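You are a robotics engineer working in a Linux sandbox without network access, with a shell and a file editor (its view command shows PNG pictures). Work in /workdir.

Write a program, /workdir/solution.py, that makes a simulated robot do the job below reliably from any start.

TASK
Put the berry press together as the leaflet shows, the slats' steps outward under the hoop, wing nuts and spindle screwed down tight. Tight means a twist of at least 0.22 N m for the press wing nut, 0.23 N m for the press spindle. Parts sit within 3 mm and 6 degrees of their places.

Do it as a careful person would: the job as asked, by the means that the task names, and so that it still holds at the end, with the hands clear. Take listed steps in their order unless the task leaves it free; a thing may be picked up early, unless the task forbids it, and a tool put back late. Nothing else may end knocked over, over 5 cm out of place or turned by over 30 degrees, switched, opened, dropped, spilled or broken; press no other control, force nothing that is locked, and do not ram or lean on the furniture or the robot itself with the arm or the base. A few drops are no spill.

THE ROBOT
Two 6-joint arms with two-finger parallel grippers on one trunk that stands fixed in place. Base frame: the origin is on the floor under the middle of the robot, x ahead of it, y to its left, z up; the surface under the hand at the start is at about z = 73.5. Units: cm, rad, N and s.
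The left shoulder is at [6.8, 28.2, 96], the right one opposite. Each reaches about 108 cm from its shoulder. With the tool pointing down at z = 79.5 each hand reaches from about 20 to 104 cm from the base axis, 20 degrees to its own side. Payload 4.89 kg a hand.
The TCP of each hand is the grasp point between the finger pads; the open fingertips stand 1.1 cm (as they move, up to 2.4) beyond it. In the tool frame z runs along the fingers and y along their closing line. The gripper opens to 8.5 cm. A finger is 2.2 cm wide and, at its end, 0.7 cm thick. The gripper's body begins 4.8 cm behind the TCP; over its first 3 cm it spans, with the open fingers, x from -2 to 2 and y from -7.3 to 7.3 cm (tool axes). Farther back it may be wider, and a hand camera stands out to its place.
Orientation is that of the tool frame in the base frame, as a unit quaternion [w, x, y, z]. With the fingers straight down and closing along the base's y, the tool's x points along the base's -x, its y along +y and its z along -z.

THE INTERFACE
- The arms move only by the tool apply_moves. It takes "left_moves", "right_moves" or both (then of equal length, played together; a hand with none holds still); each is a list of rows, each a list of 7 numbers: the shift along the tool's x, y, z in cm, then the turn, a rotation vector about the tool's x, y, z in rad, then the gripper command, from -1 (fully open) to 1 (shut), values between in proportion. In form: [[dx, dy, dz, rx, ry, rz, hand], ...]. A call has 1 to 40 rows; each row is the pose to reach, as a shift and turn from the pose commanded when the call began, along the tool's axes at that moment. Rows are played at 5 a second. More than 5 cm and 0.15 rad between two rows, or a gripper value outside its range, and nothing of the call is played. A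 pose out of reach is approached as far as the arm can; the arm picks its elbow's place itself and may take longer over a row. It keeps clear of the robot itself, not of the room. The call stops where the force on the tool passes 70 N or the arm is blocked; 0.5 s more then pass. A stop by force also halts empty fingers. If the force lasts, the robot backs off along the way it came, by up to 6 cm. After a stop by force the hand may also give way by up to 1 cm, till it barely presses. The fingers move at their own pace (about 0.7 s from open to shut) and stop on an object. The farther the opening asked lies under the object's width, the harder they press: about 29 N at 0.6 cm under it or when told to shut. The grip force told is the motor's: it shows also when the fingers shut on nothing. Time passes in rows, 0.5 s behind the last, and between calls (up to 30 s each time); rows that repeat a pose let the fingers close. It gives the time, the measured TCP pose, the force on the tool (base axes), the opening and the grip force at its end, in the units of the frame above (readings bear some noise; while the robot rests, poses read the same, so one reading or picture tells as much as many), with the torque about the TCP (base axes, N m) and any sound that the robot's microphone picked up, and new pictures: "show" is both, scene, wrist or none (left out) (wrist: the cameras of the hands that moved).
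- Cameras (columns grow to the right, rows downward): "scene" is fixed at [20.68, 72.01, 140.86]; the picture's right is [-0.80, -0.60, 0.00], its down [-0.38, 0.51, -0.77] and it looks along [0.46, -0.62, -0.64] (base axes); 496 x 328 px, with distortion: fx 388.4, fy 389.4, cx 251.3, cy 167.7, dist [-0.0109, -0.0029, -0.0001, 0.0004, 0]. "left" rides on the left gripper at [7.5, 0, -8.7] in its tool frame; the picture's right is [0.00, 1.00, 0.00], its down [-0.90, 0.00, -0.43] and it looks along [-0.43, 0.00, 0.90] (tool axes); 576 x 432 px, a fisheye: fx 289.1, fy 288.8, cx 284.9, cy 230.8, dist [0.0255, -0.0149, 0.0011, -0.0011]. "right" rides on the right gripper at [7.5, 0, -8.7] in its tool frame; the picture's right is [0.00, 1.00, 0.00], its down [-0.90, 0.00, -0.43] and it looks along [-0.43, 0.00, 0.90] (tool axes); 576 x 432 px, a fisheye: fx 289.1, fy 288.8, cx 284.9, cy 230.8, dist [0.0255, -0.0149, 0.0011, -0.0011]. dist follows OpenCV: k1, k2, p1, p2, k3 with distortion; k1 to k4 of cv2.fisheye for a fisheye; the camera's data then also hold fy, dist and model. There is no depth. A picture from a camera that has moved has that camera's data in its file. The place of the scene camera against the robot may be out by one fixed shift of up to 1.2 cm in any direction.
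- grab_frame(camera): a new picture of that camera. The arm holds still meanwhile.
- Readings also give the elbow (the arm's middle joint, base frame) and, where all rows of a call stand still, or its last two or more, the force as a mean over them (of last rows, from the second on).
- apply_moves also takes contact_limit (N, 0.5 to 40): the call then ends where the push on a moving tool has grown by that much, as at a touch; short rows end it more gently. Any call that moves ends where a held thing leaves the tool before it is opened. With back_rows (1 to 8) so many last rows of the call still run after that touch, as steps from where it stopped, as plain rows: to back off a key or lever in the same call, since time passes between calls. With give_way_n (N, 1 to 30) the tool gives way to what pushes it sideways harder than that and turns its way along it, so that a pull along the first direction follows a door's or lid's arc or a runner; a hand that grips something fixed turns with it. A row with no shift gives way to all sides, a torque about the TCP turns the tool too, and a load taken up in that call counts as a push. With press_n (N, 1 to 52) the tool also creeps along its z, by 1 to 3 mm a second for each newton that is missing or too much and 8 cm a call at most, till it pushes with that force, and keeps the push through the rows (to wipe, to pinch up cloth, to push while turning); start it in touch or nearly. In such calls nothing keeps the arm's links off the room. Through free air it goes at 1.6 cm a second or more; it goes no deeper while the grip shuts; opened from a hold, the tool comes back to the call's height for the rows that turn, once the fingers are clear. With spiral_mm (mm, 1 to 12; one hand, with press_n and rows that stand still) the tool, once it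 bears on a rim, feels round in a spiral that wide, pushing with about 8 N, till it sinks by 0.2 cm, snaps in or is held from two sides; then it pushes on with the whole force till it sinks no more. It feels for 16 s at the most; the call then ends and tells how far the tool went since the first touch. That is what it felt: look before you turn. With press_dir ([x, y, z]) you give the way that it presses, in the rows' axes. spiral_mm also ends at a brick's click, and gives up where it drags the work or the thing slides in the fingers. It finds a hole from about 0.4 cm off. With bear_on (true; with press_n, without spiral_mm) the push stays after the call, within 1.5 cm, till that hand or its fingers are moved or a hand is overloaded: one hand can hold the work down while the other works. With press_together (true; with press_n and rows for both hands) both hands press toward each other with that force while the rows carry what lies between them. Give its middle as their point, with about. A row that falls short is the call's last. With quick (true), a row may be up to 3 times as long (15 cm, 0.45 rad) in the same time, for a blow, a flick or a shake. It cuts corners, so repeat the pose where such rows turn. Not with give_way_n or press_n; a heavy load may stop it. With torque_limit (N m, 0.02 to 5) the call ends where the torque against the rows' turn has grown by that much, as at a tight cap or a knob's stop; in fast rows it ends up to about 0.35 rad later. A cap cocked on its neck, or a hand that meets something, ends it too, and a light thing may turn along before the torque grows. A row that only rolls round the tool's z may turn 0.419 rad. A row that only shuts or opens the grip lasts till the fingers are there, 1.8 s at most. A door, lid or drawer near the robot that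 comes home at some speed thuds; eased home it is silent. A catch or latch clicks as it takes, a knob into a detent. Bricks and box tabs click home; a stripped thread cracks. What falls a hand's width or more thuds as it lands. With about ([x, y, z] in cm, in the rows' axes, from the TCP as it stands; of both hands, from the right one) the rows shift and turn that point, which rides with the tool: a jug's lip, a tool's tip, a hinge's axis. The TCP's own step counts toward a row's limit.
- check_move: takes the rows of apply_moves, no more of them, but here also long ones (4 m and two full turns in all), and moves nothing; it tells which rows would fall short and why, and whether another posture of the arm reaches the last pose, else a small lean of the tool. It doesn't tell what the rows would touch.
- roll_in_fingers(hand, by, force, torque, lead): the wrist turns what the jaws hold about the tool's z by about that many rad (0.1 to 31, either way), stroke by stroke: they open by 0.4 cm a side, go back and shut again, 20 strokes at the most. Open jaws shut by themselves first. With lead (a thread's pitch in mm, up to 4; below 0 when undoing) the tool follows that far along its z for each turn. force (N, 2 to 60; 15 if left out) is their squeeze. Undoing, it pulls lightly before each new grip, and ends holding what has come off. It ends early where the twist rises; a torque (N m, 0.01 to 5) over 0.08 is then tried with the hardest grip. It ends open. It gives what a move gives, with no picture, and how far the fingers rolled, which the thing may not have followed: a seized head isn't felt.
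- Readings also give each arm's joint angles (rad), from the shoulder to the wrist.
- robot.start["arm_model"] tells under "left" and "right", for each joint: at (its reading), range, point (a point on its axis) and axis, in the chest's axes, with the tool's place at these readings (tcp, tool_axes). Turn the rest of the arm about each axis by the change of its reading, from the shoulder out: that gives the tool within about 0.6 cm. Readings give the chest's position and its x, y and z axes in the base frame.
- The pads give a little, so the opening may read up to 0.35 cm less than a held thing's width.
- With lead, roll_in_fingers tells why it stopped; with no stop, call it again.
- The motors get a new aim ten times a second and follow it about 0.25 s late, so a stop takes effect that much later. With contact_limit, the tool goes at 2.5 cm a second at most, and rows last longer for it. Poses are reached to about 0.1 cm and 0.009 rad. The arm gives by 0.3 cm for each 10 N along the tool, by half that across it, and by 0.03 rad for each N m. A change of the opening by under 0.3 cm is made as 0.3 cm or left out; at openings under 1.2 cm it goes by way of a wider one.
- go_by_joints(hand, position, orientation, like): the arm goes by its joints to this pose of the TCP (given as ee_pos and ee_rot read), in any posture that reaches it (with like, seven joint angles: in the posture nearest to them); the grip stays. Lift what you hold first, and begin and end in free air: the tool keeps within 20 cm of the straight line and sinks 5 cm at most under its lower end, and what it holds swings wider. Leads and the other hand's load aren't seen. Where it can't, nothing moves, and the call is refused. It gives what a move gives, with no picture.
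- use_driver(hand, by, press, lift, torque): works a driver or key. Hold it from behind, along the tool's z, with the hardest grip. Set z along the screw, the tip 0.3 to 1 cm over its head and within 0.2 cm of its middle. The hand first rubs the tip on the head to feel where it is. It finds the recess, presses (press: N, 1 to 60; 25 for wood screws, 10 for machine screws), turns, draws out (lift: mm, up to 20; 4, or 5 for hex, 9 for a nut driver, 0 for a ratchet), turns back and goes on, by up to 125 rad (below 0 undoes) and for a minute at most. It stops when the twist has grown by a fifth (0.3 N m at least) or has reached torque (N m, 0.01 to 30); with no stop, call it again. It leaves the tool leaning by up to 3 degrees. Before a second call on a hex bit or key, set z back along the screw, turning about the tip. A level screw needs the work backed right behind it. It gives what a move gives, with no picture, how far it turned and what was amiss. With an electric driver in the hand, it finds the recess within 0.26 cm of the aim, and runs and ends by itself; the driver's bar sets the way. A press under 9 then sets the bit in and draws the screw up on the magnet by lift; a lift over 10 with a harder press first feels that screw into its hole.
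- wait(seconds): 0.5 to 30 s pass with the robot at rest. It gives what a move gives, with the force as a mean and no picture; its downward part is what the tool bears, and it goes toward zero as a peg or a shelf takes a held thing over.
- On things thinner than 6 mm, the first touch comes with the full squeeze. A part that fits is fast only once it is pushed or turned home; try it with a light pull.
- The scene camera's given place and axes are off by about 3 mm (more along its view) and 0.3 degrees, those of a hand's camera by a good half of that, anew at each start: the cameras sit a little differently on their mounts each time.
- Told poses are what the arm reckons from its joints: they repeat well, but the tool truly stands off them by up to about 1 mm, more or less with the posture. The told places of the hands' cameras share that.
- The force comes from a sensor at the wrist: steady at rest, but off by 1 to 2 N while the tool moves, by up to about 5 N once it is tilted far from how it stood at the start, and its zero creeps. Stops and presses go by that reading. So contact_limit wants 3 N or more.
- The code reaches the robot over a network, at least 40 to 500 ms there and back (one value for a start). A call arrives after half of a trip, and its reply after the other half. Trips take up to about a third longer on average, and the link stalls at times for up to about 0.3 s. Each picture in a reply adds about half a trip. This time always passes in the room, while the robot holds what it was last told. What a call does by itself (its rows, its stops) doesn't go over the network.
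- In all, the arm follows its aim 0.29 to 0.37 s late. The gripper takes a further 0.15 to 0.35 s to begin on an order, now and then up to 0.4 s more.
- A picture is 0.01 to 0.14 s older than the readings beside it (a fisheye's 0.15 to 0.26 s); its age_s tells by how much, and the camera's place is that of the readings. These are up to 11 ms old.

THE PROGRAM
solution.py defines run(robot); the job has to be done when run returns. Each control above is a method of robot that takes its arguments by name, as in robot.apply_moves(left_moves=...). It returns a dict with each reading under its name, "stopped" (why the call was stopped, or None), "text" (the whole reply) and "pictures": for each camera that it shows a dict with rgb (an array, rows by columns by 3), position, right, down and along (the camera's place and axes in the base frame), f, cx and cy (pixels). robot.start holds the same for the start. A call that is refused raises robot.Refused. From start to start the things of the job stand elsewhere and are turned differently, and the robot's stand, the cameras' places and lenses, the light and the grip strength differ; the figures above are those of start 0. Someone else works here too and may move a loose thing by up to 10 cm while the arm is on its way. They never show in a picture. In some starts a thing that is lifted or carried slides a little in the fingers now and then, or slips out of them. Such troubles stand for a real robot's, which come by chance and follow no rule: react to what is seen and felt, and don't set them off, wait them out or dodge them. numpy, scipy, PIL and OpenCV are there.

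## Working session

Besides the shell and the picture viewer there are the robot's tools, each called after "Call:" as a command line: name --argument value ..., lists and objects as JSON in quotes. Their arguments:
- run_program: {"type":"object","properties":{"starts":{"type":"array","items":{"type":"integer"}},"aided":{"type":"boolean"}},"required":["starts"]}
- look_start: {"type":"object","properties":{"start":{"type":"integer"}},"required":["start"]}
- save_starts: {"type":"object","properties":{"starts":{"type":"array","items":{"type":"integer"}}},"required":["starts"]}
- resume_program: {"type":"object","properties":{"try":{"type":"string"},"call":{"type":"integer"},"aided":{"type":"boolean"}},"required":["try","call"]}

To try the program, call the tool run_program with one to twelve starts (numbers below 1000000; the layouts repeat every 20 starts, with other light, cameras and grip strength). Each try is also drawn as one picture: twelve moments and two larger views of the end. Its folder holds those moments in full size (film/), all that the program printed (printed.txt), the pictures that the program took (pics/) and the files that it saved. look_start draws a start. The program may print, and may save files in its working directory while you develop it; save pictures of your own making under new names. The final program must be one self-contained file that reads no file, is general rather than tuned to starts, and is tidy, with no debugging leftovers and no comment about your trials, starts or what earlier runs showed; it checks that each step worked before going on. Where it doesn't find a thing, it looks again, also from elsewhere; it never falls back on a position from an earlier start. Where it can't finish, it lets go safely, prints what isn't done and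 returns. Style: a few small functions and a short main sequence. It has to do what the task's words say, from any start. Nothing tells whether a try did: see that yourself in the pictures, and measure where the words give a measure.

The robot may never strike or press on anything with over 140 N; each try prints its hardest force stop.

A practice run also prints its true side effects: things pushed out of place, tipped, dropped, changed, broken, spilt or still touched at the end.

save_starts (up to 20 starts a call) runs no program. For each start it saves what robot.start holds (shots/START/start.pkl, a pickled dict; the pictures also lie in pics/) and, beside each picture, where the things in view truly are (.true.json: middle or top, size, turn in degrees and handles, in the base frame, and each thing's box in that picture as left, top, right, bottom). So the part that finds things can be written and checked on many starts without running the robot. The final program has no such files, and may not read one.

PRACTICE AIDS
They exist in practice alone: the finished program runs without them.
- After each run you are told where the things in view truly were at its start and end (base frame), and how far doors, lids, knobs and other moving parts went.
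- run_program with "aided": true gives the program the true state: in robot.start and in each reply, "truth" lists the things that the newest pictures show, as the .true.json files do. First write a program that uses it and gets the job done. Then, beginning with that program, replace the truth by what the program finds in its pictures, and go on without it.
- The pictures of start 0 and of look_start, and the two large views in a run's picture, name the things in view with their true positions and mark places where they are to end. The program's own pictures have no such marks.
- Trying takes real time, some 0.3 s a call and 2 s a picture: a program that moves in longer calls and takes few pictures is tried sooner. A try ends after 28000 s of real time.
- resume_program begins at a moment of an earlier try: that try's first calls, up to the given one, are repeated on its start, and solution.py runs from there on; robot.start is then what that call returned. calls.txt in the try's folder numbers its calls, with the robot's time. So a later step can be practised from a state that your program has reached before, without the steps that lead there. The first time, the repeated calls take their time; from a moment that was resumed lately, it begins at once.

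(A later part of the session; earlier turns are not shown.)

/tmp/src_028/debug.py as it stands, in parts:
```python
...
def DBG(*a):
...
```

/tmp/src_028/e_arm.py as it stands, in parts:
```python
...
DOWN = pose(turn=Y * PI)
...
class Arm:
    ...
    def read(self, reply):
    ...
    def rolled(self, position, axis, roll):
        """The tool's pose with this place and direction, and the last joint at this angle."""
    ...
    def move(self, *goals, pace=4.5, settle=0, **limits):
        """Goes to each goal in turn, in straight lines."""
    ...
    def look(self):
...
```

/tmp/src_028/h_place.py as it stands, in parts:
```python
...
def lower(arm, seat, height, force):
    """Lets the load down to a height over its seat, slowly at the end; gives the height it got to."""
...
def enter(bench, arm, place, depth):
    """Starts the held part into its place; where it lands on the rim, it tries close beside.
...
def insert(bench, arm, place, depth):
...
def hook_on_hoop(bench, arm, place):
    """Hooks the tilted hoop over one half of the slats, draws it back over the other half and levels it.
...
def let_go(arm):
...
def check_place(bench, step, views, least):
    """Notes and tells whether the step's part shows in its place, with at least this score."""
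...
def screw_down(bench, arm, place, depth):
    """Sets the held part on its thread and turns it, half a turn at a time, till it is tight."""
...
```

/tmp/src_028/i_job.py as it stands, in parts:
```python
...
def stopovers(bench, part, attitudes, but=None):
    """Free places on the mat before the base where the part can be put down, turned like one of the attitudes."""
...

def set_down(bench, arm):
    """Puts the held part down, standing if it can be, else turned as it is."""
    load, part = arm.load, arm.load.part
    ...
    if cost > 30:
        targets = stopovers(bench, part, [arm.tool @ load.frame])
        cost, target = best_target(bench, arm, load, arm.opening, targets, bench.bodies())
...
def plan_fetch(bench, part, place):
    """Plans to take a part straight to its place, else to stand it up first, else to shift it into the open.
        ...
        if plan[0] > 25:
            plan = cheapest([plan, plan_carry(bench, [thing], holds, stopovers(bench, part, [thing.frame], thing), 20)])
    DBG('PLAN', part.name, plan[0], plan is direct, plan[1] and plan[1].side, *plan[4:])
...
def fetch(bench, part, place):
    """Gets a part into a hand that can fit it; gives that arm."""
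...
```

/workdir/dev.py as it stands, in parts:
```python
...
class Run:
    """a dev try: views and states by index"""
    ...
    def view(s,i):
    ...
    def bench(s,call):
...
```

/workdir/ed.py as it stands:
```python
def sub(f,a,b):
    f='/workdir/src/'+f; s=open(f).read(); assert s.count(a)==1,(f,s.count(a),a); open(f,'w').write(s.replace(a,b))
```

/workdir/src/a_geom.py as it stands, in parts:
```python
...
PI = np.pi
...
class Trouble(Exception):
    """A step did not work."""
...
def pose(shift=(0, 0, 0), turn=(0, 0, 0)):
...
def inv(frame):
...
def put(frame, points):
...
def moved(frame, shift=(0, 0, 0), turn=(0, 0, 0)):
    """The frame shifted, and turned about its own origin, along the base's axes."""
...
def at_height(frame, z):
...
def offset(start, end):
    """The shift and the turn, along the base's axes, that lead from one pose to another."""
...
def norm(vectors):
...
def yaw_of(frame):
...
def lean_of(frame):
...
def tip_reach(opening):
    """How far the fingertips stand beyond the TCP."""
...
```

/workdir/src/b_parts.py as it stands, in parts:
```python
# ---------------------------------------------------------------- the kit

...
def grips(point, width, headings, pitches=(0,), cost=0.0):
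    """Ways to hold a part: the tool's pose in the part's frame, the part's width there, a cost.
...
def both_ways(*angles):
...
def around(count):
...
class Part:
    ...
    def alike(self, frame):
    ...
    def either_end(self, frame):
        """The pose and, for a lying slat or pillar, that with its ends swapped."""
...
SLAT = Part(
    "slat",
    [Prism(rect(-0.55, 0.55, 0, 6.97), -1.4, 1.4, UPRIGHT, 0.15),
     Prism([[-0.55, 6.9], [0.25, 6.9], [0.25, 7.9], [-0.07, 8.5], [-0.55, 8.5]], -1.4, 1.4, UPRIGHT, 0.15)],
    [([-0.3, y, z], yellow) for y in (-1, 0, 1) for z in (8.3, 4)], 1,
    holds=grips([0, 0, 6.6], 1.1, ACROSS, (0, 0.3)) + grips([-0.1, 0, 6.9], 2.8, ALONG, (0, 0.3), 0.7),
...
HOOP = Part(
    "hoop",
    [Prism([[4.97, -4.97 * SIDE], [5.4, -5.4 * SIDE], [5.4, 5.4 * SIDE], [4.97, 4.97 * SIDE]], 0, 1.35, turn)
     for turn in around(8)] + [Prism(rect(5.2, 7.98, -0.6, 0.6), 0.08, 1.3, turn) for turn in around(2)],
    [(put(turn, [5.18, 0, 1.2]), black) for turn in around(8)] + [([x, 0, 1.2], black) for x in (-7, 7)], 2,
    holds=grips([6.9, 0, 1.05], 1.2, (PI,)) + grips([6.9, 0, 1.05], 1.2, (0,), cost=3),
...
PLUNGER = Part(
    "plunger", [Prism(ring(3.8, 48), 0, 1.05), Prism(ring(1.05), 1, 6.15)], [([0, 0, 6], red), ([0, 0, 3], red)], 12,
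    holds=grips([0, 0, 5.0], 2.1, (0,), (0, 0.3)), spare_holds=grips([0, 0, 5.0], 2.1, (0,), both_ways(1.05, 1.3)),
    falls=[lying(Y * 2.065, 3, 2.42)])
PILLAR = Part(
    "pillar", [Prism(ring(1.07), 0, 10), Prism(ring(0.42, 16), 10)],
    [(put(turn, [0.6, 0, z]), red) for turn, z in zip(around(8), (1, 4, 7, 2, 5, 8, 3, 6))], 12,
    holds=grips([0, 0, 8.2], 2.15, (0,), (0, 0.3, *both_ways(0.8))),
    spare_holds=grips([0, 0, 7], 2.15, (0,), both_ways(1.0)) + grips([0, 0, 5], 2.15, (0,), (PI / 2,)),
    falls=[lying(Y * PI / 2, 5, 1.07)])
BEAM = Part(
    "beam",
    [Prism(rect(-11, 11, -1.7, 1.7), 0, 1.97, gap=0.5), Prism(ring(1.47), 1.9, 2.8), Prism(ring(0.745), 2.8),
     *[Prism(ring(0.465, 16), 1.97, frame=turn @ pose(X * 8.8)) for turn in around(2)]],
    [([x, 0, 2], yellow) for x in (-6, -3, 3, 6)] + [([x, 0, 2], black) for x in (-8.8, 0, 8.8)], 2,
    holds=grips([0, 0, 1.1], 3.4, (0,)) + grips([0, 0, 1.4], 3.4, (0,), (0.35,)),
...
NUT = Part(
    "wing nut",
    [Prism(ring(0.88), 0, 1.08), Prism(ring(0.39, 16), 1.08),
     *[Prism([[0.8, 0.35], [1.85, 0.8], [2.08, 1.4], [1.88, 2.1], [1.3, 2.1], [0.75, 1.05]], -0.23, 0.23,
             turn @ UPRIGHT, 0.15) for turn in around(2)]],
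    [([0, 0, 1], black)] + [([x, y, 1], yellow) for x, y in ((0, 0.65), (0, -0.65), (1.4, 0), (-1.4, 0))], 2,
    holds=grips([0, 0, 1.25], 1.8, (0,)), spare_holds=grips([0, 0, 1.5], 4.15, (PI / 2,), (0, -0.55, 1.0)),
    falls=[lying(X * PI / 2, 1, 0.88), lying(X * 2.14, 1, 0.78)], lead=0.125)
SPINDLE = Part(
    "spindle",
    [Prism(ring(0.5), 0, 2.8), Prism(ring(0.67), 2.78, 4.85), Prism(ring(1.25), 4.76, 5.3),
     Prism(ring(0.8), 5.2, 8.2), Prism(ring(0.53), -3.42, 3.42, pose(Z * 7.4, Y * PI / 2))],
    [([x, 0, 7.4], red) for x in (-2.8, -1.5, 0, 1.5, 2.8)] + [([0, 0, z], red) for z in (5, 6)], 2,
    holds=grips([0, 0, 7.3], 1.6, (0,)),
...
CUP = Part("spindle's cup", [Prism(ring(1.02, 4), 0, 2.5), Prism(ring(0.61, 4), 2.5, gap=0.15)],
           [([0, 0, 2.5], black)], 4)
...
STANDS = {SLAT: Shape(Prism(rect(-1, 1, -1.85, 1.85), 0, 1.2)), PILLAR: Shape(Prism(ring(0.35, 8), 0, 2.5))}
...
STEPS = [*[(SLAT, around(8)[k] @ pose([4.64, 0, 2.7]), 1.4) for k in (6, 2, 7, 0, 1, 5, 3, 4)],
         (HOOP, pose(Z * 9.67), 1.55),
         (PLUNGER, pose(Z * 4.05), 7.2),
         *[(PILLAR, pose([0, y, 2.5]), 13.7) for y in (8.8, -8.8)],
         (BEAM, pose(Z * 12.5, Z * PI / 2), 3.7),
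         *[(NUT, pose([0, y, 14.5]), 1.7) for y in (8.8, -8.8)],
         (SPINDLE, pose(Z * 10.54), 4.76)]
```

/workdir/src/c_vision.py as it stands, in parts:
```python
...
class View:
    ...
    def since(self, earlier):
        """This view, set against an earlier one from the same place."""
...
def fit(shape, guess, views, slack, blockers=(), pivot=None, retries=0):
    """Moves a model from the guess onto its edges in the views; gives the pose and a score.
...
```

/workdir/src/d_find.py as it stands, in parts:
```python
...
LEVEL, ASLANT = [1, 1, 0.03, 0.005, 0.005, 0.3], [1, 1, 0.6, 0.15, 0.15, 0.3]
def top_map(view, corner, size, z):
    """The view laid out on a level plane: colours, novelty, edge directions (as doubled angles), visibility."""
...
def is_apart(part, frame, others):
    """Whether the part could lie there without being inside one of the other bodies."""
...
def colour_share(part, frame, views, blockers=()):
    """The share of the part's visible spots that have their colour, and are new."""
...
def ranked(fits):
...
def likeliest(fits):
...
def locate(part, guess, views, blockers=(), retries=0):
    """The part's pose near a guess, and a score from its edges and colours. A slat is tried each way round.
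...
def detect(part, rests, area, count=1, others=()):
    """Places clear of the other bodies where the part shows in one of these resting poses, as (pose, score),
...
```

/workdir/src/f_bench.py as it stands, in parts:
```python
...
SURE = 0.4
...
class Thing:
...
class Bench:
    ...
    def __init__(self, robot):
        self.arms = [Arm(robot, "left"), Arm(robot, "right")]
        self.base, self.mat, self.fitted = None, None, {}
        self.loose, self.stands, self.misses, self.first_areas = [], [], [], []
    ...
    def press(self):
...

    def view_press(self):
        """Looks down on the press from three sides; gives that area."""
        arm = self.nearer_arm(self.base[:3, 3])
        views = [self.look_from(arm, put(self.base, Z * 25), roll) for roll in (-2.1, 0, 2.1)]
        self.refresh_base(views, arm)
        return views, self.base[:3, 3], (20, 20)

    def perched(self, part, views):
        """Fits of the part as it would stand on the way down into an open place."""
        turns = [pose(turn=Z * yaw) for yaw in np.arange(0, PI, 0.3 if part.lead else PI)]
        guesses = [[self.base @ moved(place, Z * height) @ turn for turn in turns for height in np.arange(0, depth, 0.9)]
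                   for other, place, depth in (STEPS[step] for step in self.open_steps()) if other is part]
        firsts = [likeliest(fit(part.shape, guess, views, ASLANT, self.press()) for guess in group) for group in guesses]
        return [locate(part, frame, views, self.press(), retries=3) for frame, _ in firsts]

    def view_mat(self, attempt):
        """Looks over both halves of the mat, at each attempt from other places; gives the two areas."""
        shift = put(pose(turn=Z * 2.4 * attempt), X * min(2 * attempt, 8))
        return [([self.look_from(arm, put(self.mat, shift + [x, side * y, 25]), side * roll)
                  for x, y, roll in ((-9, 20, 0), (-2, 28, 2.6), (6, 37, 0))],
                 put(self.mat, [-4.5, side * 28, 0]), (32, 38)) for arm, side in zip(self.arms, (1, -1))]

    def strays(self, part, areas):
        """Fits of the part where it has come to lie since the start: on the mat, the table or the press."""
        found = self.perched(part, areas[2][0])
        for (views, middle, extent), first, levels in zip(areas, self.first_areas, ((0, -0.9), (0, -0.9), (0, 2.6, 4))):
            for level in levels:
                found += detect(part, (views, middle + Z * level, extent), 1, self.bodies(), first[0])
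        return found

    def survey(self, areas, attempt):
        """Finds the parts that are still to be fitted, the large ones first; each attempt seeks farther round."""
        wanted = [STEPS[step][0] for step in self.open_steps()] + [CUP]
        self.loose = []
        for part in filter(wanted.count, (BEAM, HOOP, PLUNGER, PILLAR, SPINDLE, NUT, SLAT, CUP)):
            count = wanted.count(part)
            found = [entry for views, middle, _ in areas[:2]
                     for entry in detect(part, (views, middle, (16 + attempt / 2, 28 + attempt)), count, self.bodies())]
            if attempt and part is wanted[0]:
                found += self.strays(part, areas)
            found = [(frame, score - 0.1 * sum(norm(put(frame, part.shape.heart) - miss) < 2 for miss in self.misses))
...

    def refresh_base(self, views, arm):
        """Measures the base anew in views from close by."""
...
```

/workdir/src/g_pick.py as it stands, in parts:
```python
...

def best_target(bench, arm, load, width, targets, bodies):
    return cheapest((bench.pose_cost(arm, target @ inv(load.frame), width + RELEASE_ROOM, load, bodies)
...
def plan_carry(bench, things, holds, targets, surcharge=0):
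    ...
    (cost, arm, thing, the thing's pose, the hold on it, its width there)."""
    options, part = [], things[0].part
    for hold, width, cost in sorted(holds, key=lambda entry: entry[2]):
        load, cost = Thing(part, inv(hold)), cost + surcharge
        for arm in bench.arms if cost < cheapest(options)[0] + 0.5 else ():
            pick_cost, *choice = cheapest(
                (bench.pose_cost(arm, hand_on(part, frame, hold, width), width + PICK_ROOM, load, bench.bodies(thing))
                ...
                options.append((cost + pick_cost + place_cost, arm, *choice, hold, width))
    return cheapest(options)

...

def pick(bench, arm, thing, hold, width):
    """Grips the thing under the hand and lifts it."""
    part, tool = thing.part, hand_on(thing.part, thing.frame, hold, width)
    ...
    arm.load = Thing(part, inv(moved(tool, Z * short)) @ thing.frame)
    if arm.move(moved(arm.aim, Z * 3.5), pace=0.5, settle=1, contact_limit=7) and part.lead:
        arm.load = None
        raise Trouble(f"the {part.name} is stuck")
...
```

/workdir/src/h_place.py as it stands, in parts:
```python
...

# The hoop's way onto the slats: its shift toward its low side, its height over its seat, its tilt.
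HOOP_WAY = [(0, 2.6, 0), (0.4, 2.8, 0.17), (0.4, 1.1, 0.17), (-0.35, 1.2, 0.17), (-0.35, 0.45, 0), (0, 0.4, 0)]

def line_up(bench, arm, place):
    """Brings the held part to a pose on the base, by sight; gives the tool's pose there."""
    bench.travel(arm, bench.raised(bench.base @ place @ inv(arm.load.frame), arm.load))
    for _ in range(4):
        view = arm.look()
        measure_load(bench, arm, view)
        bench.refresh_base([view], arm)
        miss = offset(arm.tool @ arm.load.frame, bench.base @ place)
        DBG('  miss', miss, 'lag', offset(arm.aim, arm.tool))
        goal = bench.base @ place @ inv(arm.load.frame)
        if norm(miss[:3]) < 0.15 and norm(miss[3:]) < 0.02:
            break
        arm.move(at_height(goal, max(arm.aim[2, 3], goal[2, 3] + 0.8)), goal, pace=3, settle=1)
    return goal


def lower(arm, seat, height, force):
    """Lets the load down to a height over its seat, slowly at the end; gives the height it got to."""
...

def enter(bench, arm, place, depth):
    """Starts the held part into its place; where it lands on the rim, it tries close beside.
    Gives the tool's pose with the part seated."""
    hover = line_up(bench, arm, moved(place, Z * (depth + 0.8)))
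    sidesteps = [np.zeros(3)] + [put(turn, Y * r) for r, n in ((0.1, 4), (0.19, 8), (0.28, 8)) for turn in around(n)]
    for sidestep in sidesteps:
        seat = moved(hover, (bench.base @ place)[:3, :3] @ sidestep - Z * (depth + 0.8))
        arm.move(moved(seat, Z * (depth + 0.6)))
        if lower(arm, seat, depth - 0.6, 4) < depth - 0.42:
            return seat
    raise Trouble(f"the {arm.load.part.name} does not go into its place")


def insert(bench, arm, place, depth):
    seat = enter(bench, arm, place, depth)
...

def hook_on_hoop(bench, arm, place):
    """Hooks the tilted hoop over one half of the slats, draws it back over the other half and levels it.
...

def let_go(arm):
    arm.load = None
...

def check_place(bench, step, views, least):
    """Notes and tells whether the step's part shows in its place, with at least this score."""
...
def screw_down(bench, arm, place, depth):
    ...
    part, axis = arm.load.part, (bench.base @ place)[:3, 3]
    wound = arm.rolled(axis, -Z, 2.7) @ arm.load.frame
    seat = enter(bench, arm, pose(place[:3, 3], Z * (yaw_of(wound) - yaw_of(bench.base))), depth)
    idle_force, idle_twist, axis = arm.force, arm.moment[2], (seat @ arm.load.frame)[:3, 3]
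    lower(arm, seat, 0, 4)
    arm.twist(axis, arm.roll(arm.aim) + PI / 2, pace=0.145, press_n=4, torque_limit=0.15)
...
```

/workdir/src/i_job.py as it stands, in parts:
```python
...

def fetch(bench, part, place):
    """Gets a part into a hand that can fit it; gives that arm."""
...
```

View /tmp/a.png

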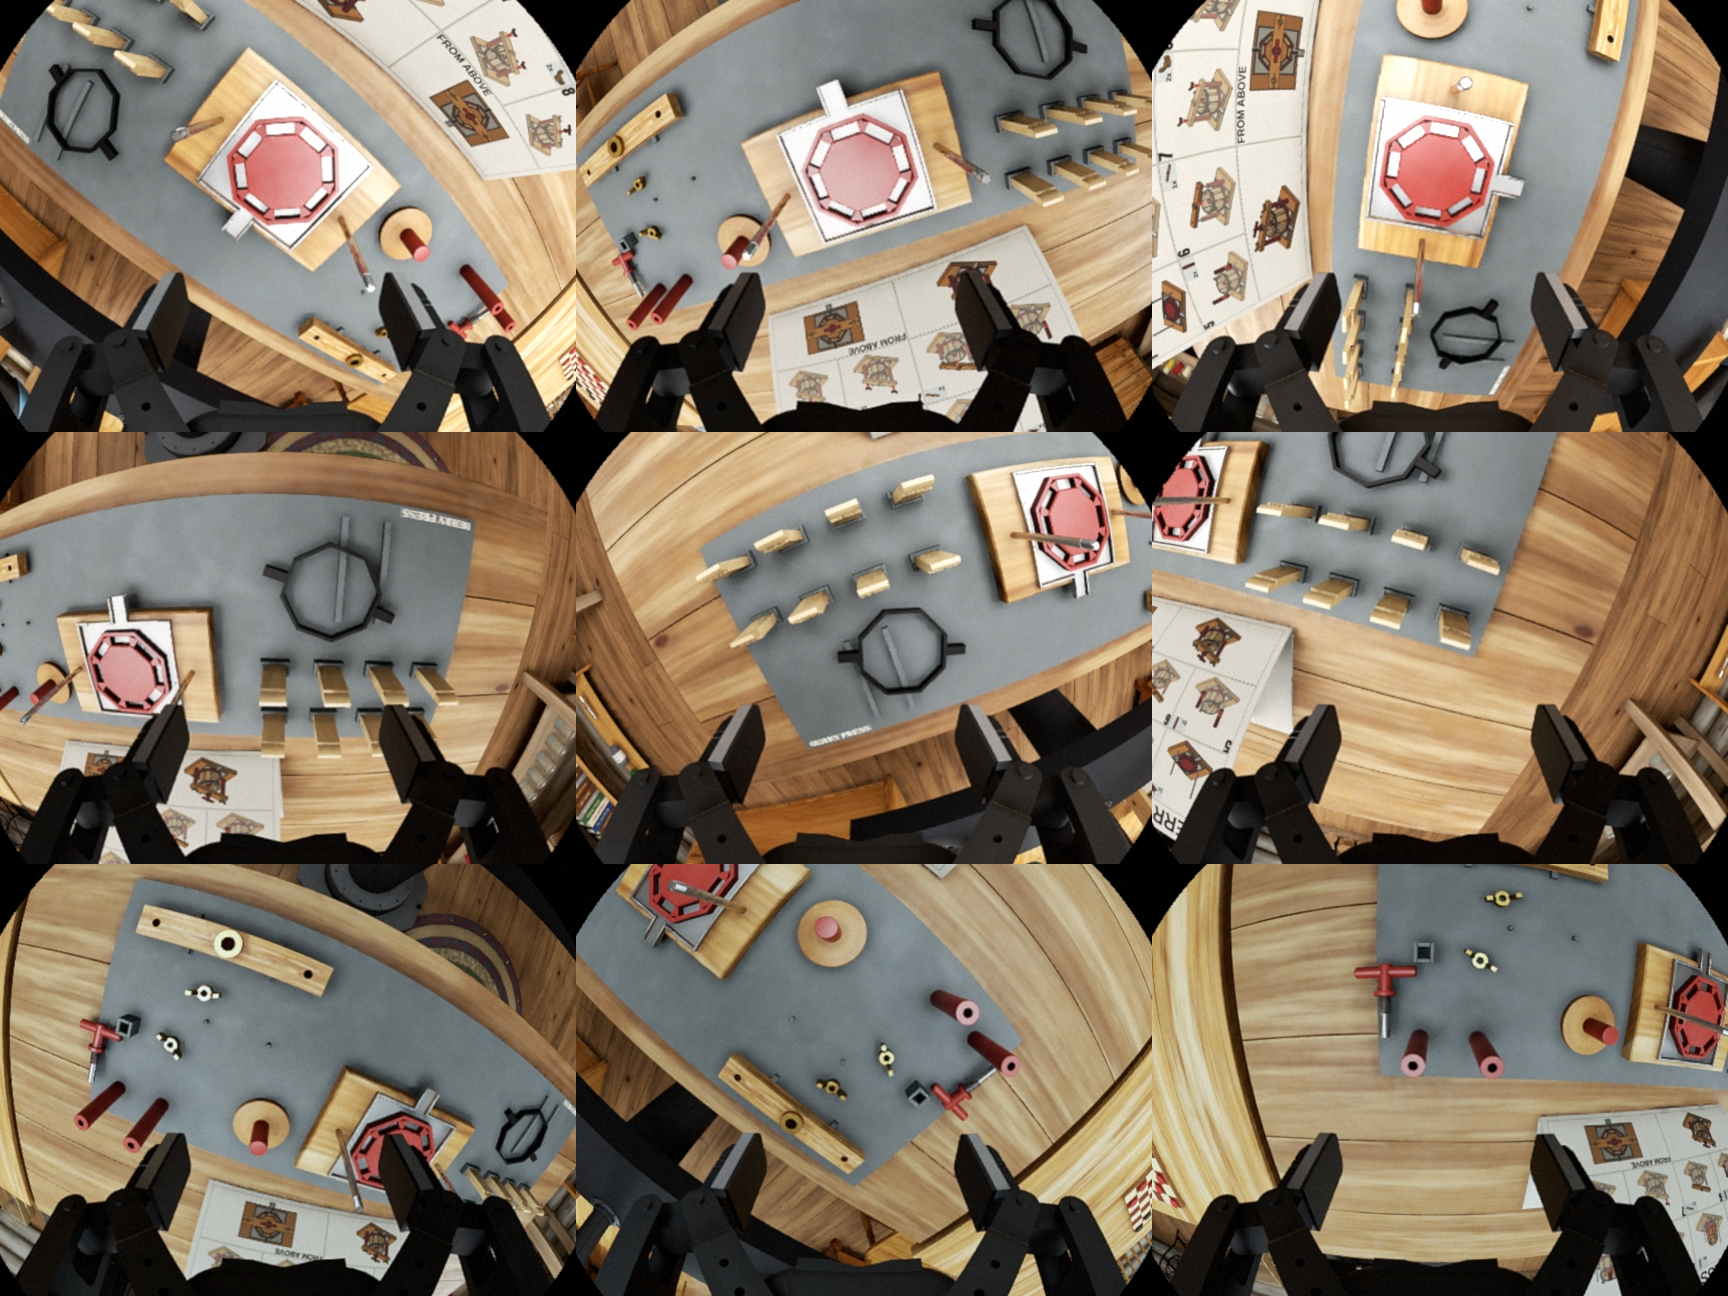

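```bash
cd /workdir && grep "placed" runs/028_start19/log.txt | cut -c1-100 | awk '{printf "%s; ", $0} END {print ""}' | sed 's/placed //g' | tail -c 1500; cat > /tmp/t.py <<'EOF'
exec(open('dev.py').read())
for d in ('028_start6','028_start19'):
    r=Run('runs/'+d)
    tops=[i for i in range(len(r.views)-2) if i>8 and all(norm(offset(r.views[i+k]['tool'],r.views[10+k]['tool']))<1.2 for k in range(3))]
    print(d,tops)
    first=[r.view(10+k) for k in range(3)]
    for i in tops[1:5]:
        b=r.bench(r.views[i+2]['call']+1); views=[r.view(i+k).since(first[k]) for k in range(3)]
        out=[]
        for step in range(9):
            part,place,_=STEPS[step]; keep=b.fitted.pop(step,None)
            f,s=fit(part.shape,b.base@place,views,[0.4,0.4,0.3,0.05,0.05,0.05],b.press(),retries=2)
            out.append(f"{s:.2f}*{colour_share(part,f,views,b.press()):.2f}")
            if keep is not None: b.fitted[step]=keep
        print(i,views[0].gain,*out)
    if d=='028_start6':
        views=[r.view(tops[1]+k).since(first[k]) for k in range(3)]; b=r.bench(60)
        ims=[]
        for v in views:
            rgb,new,_,seen=top_map(v,b.base[:3,3]-[30,45,0],(250,450),74.9)
            ims.append(np.vstack([rgb,np.repeat((new*seen)[...,None]*255,3,2)]))
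        cv2.imwrite('/tmp/a.png',np.hstack(ims)[...,::-1])
EOF
python3 - < /tmp/t.py
```

```text
1.00; c257 v81 5 slat [0.1 -0.1 0.09] 1.45 0.63 1.00; c257 v81 6 slat [-0.01 0.04 0.42] 1.41 0.54 0.97; c257 v81 7 slat [0.14 0.1 -0.] 3.30 0.52 0.94; c257 v81 8 hoop [0.36 -0.38 -0.01] 1.71 0.62 0.94; c283 v92 0 slat [0.03 0.01 0.11] 0.46 0.68 1.00; c283 v92 1 slat [0.09 -0.22 0.01] 4.25 0.58 0.98; c283 v92 2 slat [-0.05 -0.04 0.66] 0.73 0.52 1.00; c283 v92 3 slat [0.01 -0.06 0.11] 0.60 0.69 1.00; c283 v92 4 slat [0.02 -0.06 0.05] 0.76 0.60 1.00; c283 v92 5 slat [0.12 -0.09 0.09] 1.50 0.61 1.00; c283 v92 6 slat [0.02 0.03 0.55] 1.16 0.60 0.93; c283 v92 7 slat [0.34 -0.11 0.04] 2.13 0.52 1.00; c321 v106 0 slat [0.04 -0.06 -0.04] 0.41 0.71 1.00; c321 v106 1 slat [-0.01 0.02 0.01] 0.44 0.70 1.00; c321 v106 2 slat [-0.37 0.73 -0.61] 5.19 0.45 0.72; c321 v106 3 slat [0.02 -0.03 -0.01] 0.51 0.71 1.00; c321 v106 4 slat [0.08 -0.01 -0.02] 0.24 0.62 1.00; c321 v106 5 slat [0.02 -0.02 -0.06] 0.12 0.71 1.00; c321 v106 6 slat [0.15 -0.01 0.25] 1.48 0.53 0.73; c321 v106 7 slat [-0.04 0.05 -0.06] 0.37 0.68 1.00; c359 v120 2 slat [0.01 -0.09 -0.03] 1.67 0.70 1.00; c390 v128 8 hoop [0.01 0.12 -0.03] 0.83 0.57 1.00; c410 v134 9 plunger [-0.12 -0.06 -0.01] 0.08 0.76 1.00; c430 v140 10 pillar [0.13 0.05 0.04] 0.29 0.81 0.00; c449 v146 11 pillar [-0.03 0.11 0.09] 0.10 0.73 0.00; c468 v152 12 beam [0.05 -0.05 0.06] 0.16 0.78 1.00; c562 v158 13 wing nut [0.03 -0.08 0.03] 0.02 0.70 1.00; c683 v176 14 wing nut [-0.04 -0.03 0.] 0.02 0.72 1.00; c821 v199 15 spindle [0.03 -0.15 0.03] 0.05 0.58 1.00; 
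028_start6 [10, 69, 90, 93, 104, 115, 134, 145, 159, 180, 201, 222, 243, 264, 285]
69 [0.957 0.956 0.956] 0.63*1.00 0.72*1.00 0.60*0.99 0.64*1.00 0.65*1.00 0.70*0.99 0.65*1.00 0.47*0.13 0.36*0.00
90 [0.901 0.9   0.9  ] 0.57*1.00 0.58*0.88 0.55*1.00 0.56*0.95 0.52*0.89 0.69*0.98 0.56*1.00 0.54*1.00 0.58*0.83
93 [0.999 1.    1.   ] 0.59*1.00 0.56*0.96 0.54*1.00 0.58*0.95 0.46*0.59 0.71*0.99 0.57*1.00 0.57*1.00 0.50*0.80
104 [0.921 0.921 0.92 ] 0.57*1.00 0.58*0.89 0.55*1.00 0.58*0.93 0.46*0.63 0.73*1.00 0.59*1.00 0.56*1.00 0.44*0.76
028_start19 [10, 76, 79, 90, 104, 162, 180]
76 [0.98  0.981 0.981] 0.67*1.00 0.56*1.00 0.56*1.00 0.69*1.00 0.60*1.00 0.65*1.00 0.64*0.95 0.50*0.98 0.62*0.95
79 [0.951 0.951 0.951] 0.66*0.96 0.57*0.98 0.51*0.99 0.70*1.00 0.57*1.00 0.63*1.00 0.54*0.97 0.52*0.94 0.62*0.94
90 [0.905 0.905 0.903] 0.68*1.00 0.55*1.00 0.52*1.00 0.69*1.00 0.60*1.00 0.61*1.00 0.59*0.93 0.52*1.00 0.61*0.96
104 [0.994 0.994 0.993] 0.71*1.00 0.71*1.00 0.45*0.36 0.71*1.00 0.62*1.00 0.71*1.00 0.54*0.40 0.68*1.00 0.34*0.02[ WARN:0@20.155] global loadsave.cpp:1063 imwrite_ Unsupported depth image for selected encoder is fallbacked to CV_8U.
```

View /tmp/a.png

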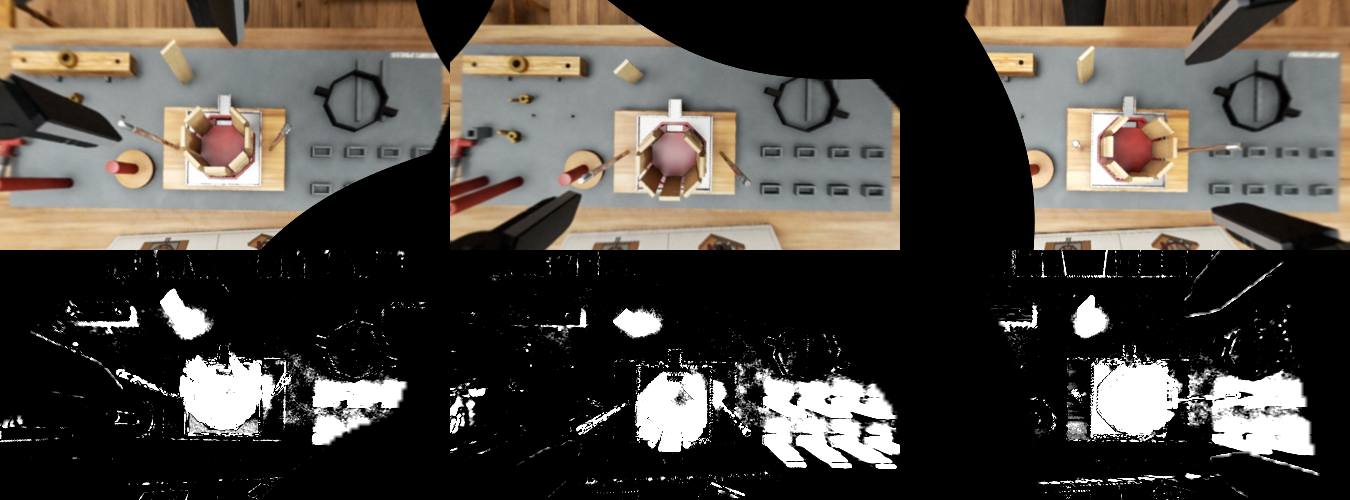

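```bash
cd /workdir && cat > /tmp/e.py <<'EOF'
exec(open('/workdir/ed.py').read())
def between(f,a,b,new):
    p='/workdir/src/'+f; s=open(p).read(); i=s.index(a); j=s.index(b,i) if b else len(s); open(p,'w').write(s[:i]+new+s[j:])
between('f_bench.py','    def view_press(self):','    def refresh_base(','''    def view_press(self):
        """Looks down on the press from three sides, and measures the base there; gives that area."""
        arm = self.nearer_arm(self.mat[:3, 3])
        views = [self.look_from(arm, put(self.mat, Z * 25), roll) for roll in (-2.1, 0, 2.1)]
        try:
            self.refresh_base(views, arm)
        except Trouble:
            self.find_base()
            self.refresh_base(views, arm)
        return views, self.mat[:3, 3], (20, 20)

    def view_mat(self):
        """Looks over both halves of the mat, after each vain search from other places; gives the two areas."""
        shift = put(pose(turn=Z * 2.4 * self.vain_searches), X * 3 * self.vain_searches)
        return [([self.look_from(arm, put(self.mat, shift + [x, side * y, 25]), side * roll)
                  for x, y, roll in ((-9, 20, 0), (-2, 28, 2.6), (6, 37, 0))],
                 put(self.mat, [-4.5, side * 28, 0]), (30, 38)) for arm, side in zip(self.arms, (1, -1))]

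    def changes(self, area, index=0):
        """The views of the press's area (or of a half of the mat), set against those from the start."""
        return [view.since(first) for view, first in zip(area[0], self.first_areas[index][0])]

    def perched(self, part, views):
        """Fits of the part as it would stand on the way down into an open place."""
        turns = [pose(turn=Z * yaw) for yaw in np.arange(0, PI, 0.3 if part.lead else PI)]
        guesses = [[self.base @ moved(place, Z * height) @ turn for turn in turns for height in np.arange(0, depth, 0.7)]
                   for other, place, depth in (STEPS[step] for step in self.open_steps()) if other is part]
        firsts = [likeliest(fit(part.shape, guess, views, ASLANT, self.press()) for guess in group) for group in guesses]
        return [locate(part, frame, views, self.press(), retries=3) for frame, _ in firsts]

    def strays(self, part, areas):
        """Fits of the part where it has come to lie since the start: on the press, the mat or the table."""
        found = self.perched(part, self.changes(areas[0]))
        for index, levels in enumerate(((0, 2.6, 4), (0, -0.9), (0, -0.9))):
            views, (_, middle, extent) = self.changes(areas[index], index), areas[index]
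            for level in levels:
                found += detect(part, [*part.rests, *part.falls], (views, middle + Z * level, extent), 1, self.bodies())
        return found

    def adopt(self, part, found, count, least):
        """Notes the best fits as loose things, minding where picks have failed; gives how many are still missing."""
        for frame, score in ranked((frame, score - 0.1 * sum(norm(put(frame, part.shape.heart) - miss) < 2
                                                             for miss in self.misses)) for frame, score in found):
            if count and score > least and is_apart(part, frame, self.bodies()[len(self.press()):]):
                DBG('   at', part.name, inv(self.base) @ frame, score) if least == SURE else None
                self.loose.append(Thing(part, frame))
                count -= 1
        return count

    def survey(self, areas):
        """Finds the parts that are still to be fitted, the large ones first."""
        wanted = [STEPS[step][0] for step in self.open_steps()] + [CUP]
        self.loose = []
        for part in filter(wanted.count, (BEAM, HOOP, PLUNGER, PILLAR, SPINDLE, NUT, SLAT, CUP)):
            count, extent = wanted.count(part), np.add((16, 28), 3 * self.vain_searches)
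            found = [entry for views, middle, _ in areas[1:]
                     for entry in detect(part, part.rests, (views, middle, extent), count, self.bodies())]
            DBG('survey', part.name, sorted([round(float(s), 2) for _, s in found])[::-1][:count + 2])
            count = self.adopt(part, found, count, 0.55)
            if count and part is not CUP and areas is not self.first_areas:
                found += self.strays(part, areas)
                DBG('strays', part.name, sorted([round(float(s), 2) for _, s in found])[::-1][:wanted.count(part) + 5])
            self.adopt(part, found, count, SURE)
        self.vain_searches = 0 if any(thing.part is wanted[0] for thing in self.loose) else self.vain_searches + 1

''')
sub('f_bench.py','self.base, self.mat, self.fitted = None, None, {}','self.base, self.mat, self.fitted, self.vain_searches = None, None, {}, 0')

# --- pick: grasp and lift
sub('g_pick.py','''def pick(bench, arm, thing, hold, width):
    """Grips the thing under the hand and lifts it."""''','''def grasp(bench, arm, thing, hold, width):
    """Grips the thing under the hand."""''')
sub('g_pick.py','''    if arm.move(moved(arm.aim, Z * 3.5), pace=0.5, settle=1, contact_limit=7) and part.lead:
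''','''

def lift(bench, arm):
    part = arm.load.part
    if arm.move(moved(arm.aim, Z * 3.5), pace=0.5, settle=1, contact_limit=7) and part.lead:
''')

between('h_place.py',"# The hoop's way","def lower(",'''def line_up(bench, arm, place):
    """Brings the held part to a pose on the base, by sight; gives the tool's pose there."""
    bench.travel(arm, bench.raised(bench.base @ place @ inv(arm.load.frame), arm.load))
    for is_high in (True, False):
        view = arm.look()
        if is_high:
            measure_load(bench, arm, view)
        bench.refresh_base([view], arm)
        DBG('  miss', offset(arm.tool @ arm.load.frame, bench.base @ place), 'lag', offset(arm.aim, arm.tool))
        goal = bench.base @ place @ inv(arm.load.frame)
        if is_high:
            arm.move(at_height(goal, max(arm.aim[2, 3], goal[2, 3] + 0.8)), goal, pace=3, settle=1)
    return goal


''')
between('h_place.py','def enter(','def insert(','''def enter(bench, arm, place, depth):
    """Starts the held part into its place; where it lands on the rim, it tries close beside, then lines
    up anew and tries farther out. Gives the tool's pose with the part seated."""
    for radius, count in ((0.09, 4), (0.16, 8), (0.25, 8)):
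        hover = line_up(bench, arm, moved(place, Z * (depth + 0.8)))
        for sidestep in [np.zeros(3)] + [put(turn, Y * radius) for turn in around(count)]:
            seat = moved(hover, (bench.base @ place)[:3, :3] @ sidestep - Z * (depth + 0.8))
            arm.move(moved(seat, Z * (depth + 0.5)))
            if lower(arm, seat, depth - 0.6, 4) < depth - 0.42:
                return seat
    raise Trouble(f"the {arm.load.part.name} does not go into its place")


''')
between('h_place.py','def hook_on_hoop(','def let_go(','''def work_hoop_down(bench, arm, place, depth):
    """Twists the hoop to and fro, letting it sink as far as it goes without force, till it lies on the steps."""
    def tool_at(height, yaw=0.0):
        return moved(bench.base @ place, Z * height, Z * yaw) @ inv(arm.load.frame)

    height = 0.5 if is_started(bench, arm, place, depth) else depth + 0.1
    if height > depth:
        line_up(bench, arm, moved(place, Z * (depth + 1)))
    arm.move(tool_at(height), pace=0.2, settle=3)
    idle, firm = arm.force[2], 0
    for stroke in range(36):
        arm.move(tool_at(height, 0.11 * (-1) ** stroke), pace=0.4, settle=3)
        firm = firm + 1 if arm.force[2] - idle > 2.2 else 0
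        DBG('  hoop', height, arm.force[2] - idle)
        if height < -0.35 or firm >= (3 if height < 0.1 else 6):
            break
        if not firm:
            height -= 0.15 if height > 0.2 else 0.07
    if height > 1:
        raise Trouble("the hoop does not go over the slats")
    arm.move(tool_at(height + 0.08), pace=0.25, settle=1)


''')
between('h_place.py','def check_place(','# ------','''def check_place(bench, step, views):
    """Notes and tells whether the step's part shows in its place."""
    part, place, _ = STEPS[step]
    bench.fitted.pop(step, None)
    slack = [0.2, 0.2, 0.2, 0.01, 0.01, 0.3] if part.lead else [0.4, 0.4, 0.3, 0.05, 0.05, 0.05]
    frame, score = likeliest(fit(part.shape, bench.base @ place @ pose(turn=Z * yaw), views, slack, bench.press(), retries=2)
                             for yaw in np.arange(0, PI, 0.3 if part.lead else PI))
    score *= colour_share(part, frame, views, bench.press())
    miss = put(frame, part.shape.heart) - put(bench.base @ place, part.shape.heart)
    DBG('  placed', step, part.name, miss, np.degrees(lean_of(frame)), score, colour_share(part, frame, views, bench.press()))
    if score > 0.33 and norm(miss[:2]) < (0.22 if part is HOOP else 0.35) and abs(miss[2]) < 0.45 and lean_of(frame) < 0.07:
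        bench.fitted[step] = inv(bench.base) @ frame if part.lead else place
    return step in bench.fitted


''')
sub('h_place.py','def line_up(','''def is_started(bench, arm, place, depth):
    """Whether the held part is a hoop that is over the slats already, or a screw part that is on its thread."""
    miss = offset(bench.base @ place, arm.tool @ arm.load.frame)
    reach = 1.2 if arm.load.part is HOOP else 0.4 if arm.load.part.lead else 0
    return norm(miss[:2]) < reach and -1.5 < miss[2] < depth - 0.3


def line_up(''')
between('h_place.py','    wound = arm.rolled(','    lower(arm, seat, 0, 4)','''    if is_started(bench, arm, place, depth):
        seat = moved(arm.aim, Z * (axis[2] - (arm.aim @ arm.load.frame)[2, 3]))
    else:
        wound = arm.rolled(axis, -Z, 2.7) @ arm.load.frame
        seat = enter(bench, arm, pose(place[:3, 3], Z * (yaw_of(wound) - yaw_of(bench.base))), depth)
    idle_force, idle_twist, axis = arm.force, arm.moment[2], (seat @ arm.load.frame)[:3, 3]
''')
between('i_job.py','def fetch(',None,'''def fetch(bench, part, place, depth):
    """Gets a part into a hand that can fit it; gives that arm."""
    for _ in range(6):
        (arm, thing, frame, hold, width), is_direct = plan_fetch(bench, part, place)
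        if sight(bench, arm, thing, frame, hold, width):
            grasp(bench, arm, thing, hold, width)
            if not (is_direct and is_started(bench, arm, place, depth)):
                lift(bench, arm)
            if is_direct:
                return arm
            set_down(bench, arm)
    raise Trouble(f"no hand gets a good hold of the {part.name}")


def do_step(bench, step):
    part, place, depth = STEPS[step]
    arm = fetch(bench, part, place, depth)
    if part.lead:
        screw_down(bench, arm, place, depth)
    else:
        target = best_target(bench, arm, arm.load, arm.opening, part.alike(bench.base @ place), bench.bodies())[1]
        if is_started(bench, arm, place, depth):
            target = min(part.alike(target), key=lambda frame: norm(offset(frame, arm.tool @ arm.load.frame)))
        (work_hoop_down if part is HOOP else insert)(bench, arm, inv(bench.base) @ target, depth)
    let_go(arm)
    bench.fitted[step], views = place, [arm.look()]
    bench.refresh_base(views, arm)
    if not check_place(bench, step, views) and not check_place(bench, step, bench.changes(bench.view_press())):
        raise Trouble(f"the {part.name} does not sit in its place")


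def free_hands(bench):
    for arm in bench.arms:
        if arm.load:
            set_down(bench, arm)
        elif arm.width == 0:
            let_go(arm)


def get_bearings(bench):
    bench.find_base()
    for arm in bench.arms:
        bench.calibrate(arm)
    bench.mat = bench.base
    bench.first_areas = [bench.view_press(), *bench.view_mat()]
    bench.survey(bench.first_areas)
    bench.stands = [(STANDS[thing.part], thing.frame) for thing in bench.loose if thing.part in STANDS]


def take_stock(bench):
    """After a trouble: sees anew what sits on the press, and where the other parts lie."""
    free_hands(bench)
    press = bench.view_press()
    views, suspects = bench.changes(press), [STEPS[bench.open_steps()[0]][0]]
    if suspects == [HOOP] and likeliest(bench.perched(HOOP, views))[1] < 0.3:
        suspects.append(SLAT)
    for step, (part, _, _) in enumerate(STEPS):
        if part is HOOP or part in suspects and not part.lead:
            check_place(bench, step, views)
    if bench.open_steps():
        bench.survey([press, *bench.view_mat()])


def run(robot):
    bench = Bench(robot)
    for _ in range(16):
        try:
            take_stock(bench) if bench.first_areas else get_bearings(bench)
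            for step in bench.open_steps():
                do_step(bench, step)
            check_place(bench, HOOP_STEP, bench.changes(bench.view_press()))
        except (Trouble, robot.Refused) as trouble:
            print(f"Trouble: {trouble}")
            DBG('TROUBLE', trouble)
        if not bench.open_steps() or bench.vain_searches > 3:
            break
    try:
        free_hands(bench)
        for arm in bench.arms:
            bench.park(arm)
    except (Trouble, robot.Refused) as trouble:
        print(f"Trouble: {trouble}")
    missing = [STEPS[step][0].name for step in bench.open_steps()]
    print(f"Not fitted: {', '.join(missing)}." if missing else "The press is put together.")


''')
sub('b_parts.py','''         (SPINDLE, pose(Z * 10.54), 4.76)]
''','''         (SPINDLE, pose(Z * 10.54), 4.76)]
HOOP_STEP = 8
''')
EOF
python3 /tmp/e.py && cat >> ed.py <<'EOF'
def between(f,a,b,new):
    p='/workdir/src/'+f; s=open(p).read(); i=s.index(a); j=s.index(b,i) if b else len(s); open(p,'w').write(s[:i]+new+s[j:])
EOF
python3 build.py dev
```

```text
1351 lines
```

```bash
cd /workdir && cat > /tmp/e.py <<'EOF'
exec(open('/workdir/ed.py').read())
sub('b_parts.py','spare_holds=grips([0, 0, 1.5], 4.15, (PI / 2,), (0, -0.55, 1.0)),','spare_holds=grips([0, 0, 1.4], 4.15, (PI / 2,), (0, *both_ways(1.35, 2.14))),')
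sub('g_pick.py','def best_target(','''def pick_cost(bench, arm, thing, frame, hold, width):
    """How awkward a hold is on the thing where it lies; one that leaves little of it between the pads is dear."""
    tool = hand_on(thing.part, frame, hold, width)
    x, y, z = put(inv(tool) @ frame, thing.part.shape.points).T
    bite = np.minimum(1.1 - abs(x), tip_reach(width) - z)[abs(y) > width / 2 - 0.12].max(initial=0)
    return (bench.pose_cost(arm, tool, width + PICK_ROOM, Thing(thing.part, inv(hold)), bench.bodies(thing))
            + 100 * max(0, 0.4 - bite) - 0.01 * norm(frame[:3, 3] - bench.base[:3, 3]))


def best_target(''')
between('g_pick.py','            pick_cost, *choice = cheapest(','    return cheapest(options)','''            at_pick, *choice = cheapest((pick_cost(bench, arm, thing, frame, hold, width), thing, frame)
                                        for thing, frame in choices)
            if cost + at_pick < cheapest(options)[0]:
                at_place = best_target(bench, arm, load, width, targets, bench.bodies(choice[0]))[0]
                options.append((cost + at_pick + at_place, arm, *choice, hold, width))
''')
sub('g_pick.py','''    options, part = [], things[0].part
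''','''    options, part = [], things[0].part
    choices = [(thing, frame) for thing in things
               for end in (part.either_end(thing.frame) if part is PILLAR else [thing.frame]) for frame in part.alike(end)]
''')
sub('i_job.py','def set_down(','''def lying_places(bench, part, frame, but=None):
    """Where the part can be laid in the open: a wing nut on the side of its hub, the others turned as they are."""
    return stopovers(bench, part, NUT.alike(NUT.falls[0]) if part is NUT else [frame], but)


def set_down(''')
sub('i_job.py','targets = stopovers(bench, part, [arm.tool @ load.frame])','targets = lying_places(bench, part, arm.tool @ load.frame)')
sub('i_job.py','stopovers(bench, part, [thing.frame], thing), 20)','lying_places(bench, part, thing.frame, thing), 20)')
sub('i_job.py','"""Puts the held part down, standing if it can be, else turned as it is."""','"""Puts the held part down, standing if it can be."""')
EOF
python3 /tmp/e.py; cat > /tmp/t.py <<'EOF'
exec(open('dev.py').read())
DBG=lambda *a:None
rng=np.random.default_rng(0)
for d,c in (('028_start19',565),):
    r=Run('runs/'+d); b=r.bench(c); keep=[t for t in b.loose if t.part not in (NUT,)]
    for part,step in ((NUT,14),(SPINDLE,15)):
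      for fall in [*part.falls,*part.rests]:
        out=[]
        for k in range(5):
            f=b.mat@pose([rng.uniform(-14,8),rng.uniform(-40,-16),0],Z*rng.uniform(0,7))@fall
            b.loose=[t for t in keep if t.part is not part]+[Thing(part,f)]; t=time.time()
            try:
                (arm,th,fr,hold,w),direct=plan_fetch(b,part,STEPS[step][1])
                out.append(f"{'D' if direct else 'S'} hold{lean_of(hold@DOWN):.2f} tilt{lean_of(fr@hold@DOWN):.2f} c{pick_cost(b,arm,th,fr,hold,w):.0f} {time.time()-t:.0f}s")
            except Trouble as e: out.append('none')
        print(part.name,round(lean_of(fall),2),out)
EOF
python3 - < /tmp/t.py
```

```text
wing nut 1.57 ['S hold1.35 tilt0.22 c-0 1s', 'S hold1.35 tilt0.22 c-0 1s', 'S hold1.35 tilt0.22 c-0 1s', 'S hold1.35 tilt0.22 c0 1s', 'S hold1.35 tilt0.22 c-0 1s']
wing nut 2.14 ['S hold1.35 tilt0.79 c2 1s', 'S hold1.35 tilt0.79 c2 1s', 'S hold1.35 tilt0.79 c2 1s', 'S hold2.14 tilt0.00 c-0 1s', 'S hold2.14 tilt0.00 c-0 1s']
wing nut 0.0 ['D hold0.00 tilt0.00 c-0 0s', 'D hold0.00 tilt0.00 c-0 0s', 'D hold0.00 tilt0.00 c-0 0s', 'D hold0.00 tilt0.00 c-0 0s', 'D hold0.00 tilt0.00 c-0 0s']
spindle 1.41 ['S hold1.15 tilt0.35 c9 4s', 'S hold0.90 tilt0.51 c1 6s', 'S hold0.90 tilt0.51 c1 5s', 'none', 'S hold0.90 tilt0.56 c2 3s']
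spindle 0.0 ['D hold0.00 tilt0.00 c-0 0s', 'D hold0.00 tilt0.00 c-0 0s', 'D hold0.00 tilt0.00 c-0 0s', 'D hold0.00 tilt0.00 c-0 0s', 'D hold0.00 tilt0.00 c-0 0s']
spindle 1.52 ['S hold0.90 tilt0.62 c1 4s', 'S hold0.90 tilt0.66 c1 3s', 'S hold0.90 tilt0.62 c1 5s', 'S hold0.90 tilt0.62 c1 6s', 'S hold0.90 tilt0.66 c3 4s']
spindle 1.74 ['S hold0.90 tilt0.87 c2 2s', 'S hold0.90 tilt0.87 c4 2s', 'S hold0.90 tilt0.84 c2 4s', 'S hold1.15 tilt0.59 c1 2s', 'S hold1.15 tilt0.59 c1 1s']
spindle 2.02 ['S hold1.15 tilt0.90 c2 1s', 'S hold1.15 tilt0.87 c3 3s', 'S hold1.15 tilt0.87 c2 2s', 'S hold1.15 tilt0.87 c2 2s', 'S hold1.15 tilt0.87 c2 2s']
```

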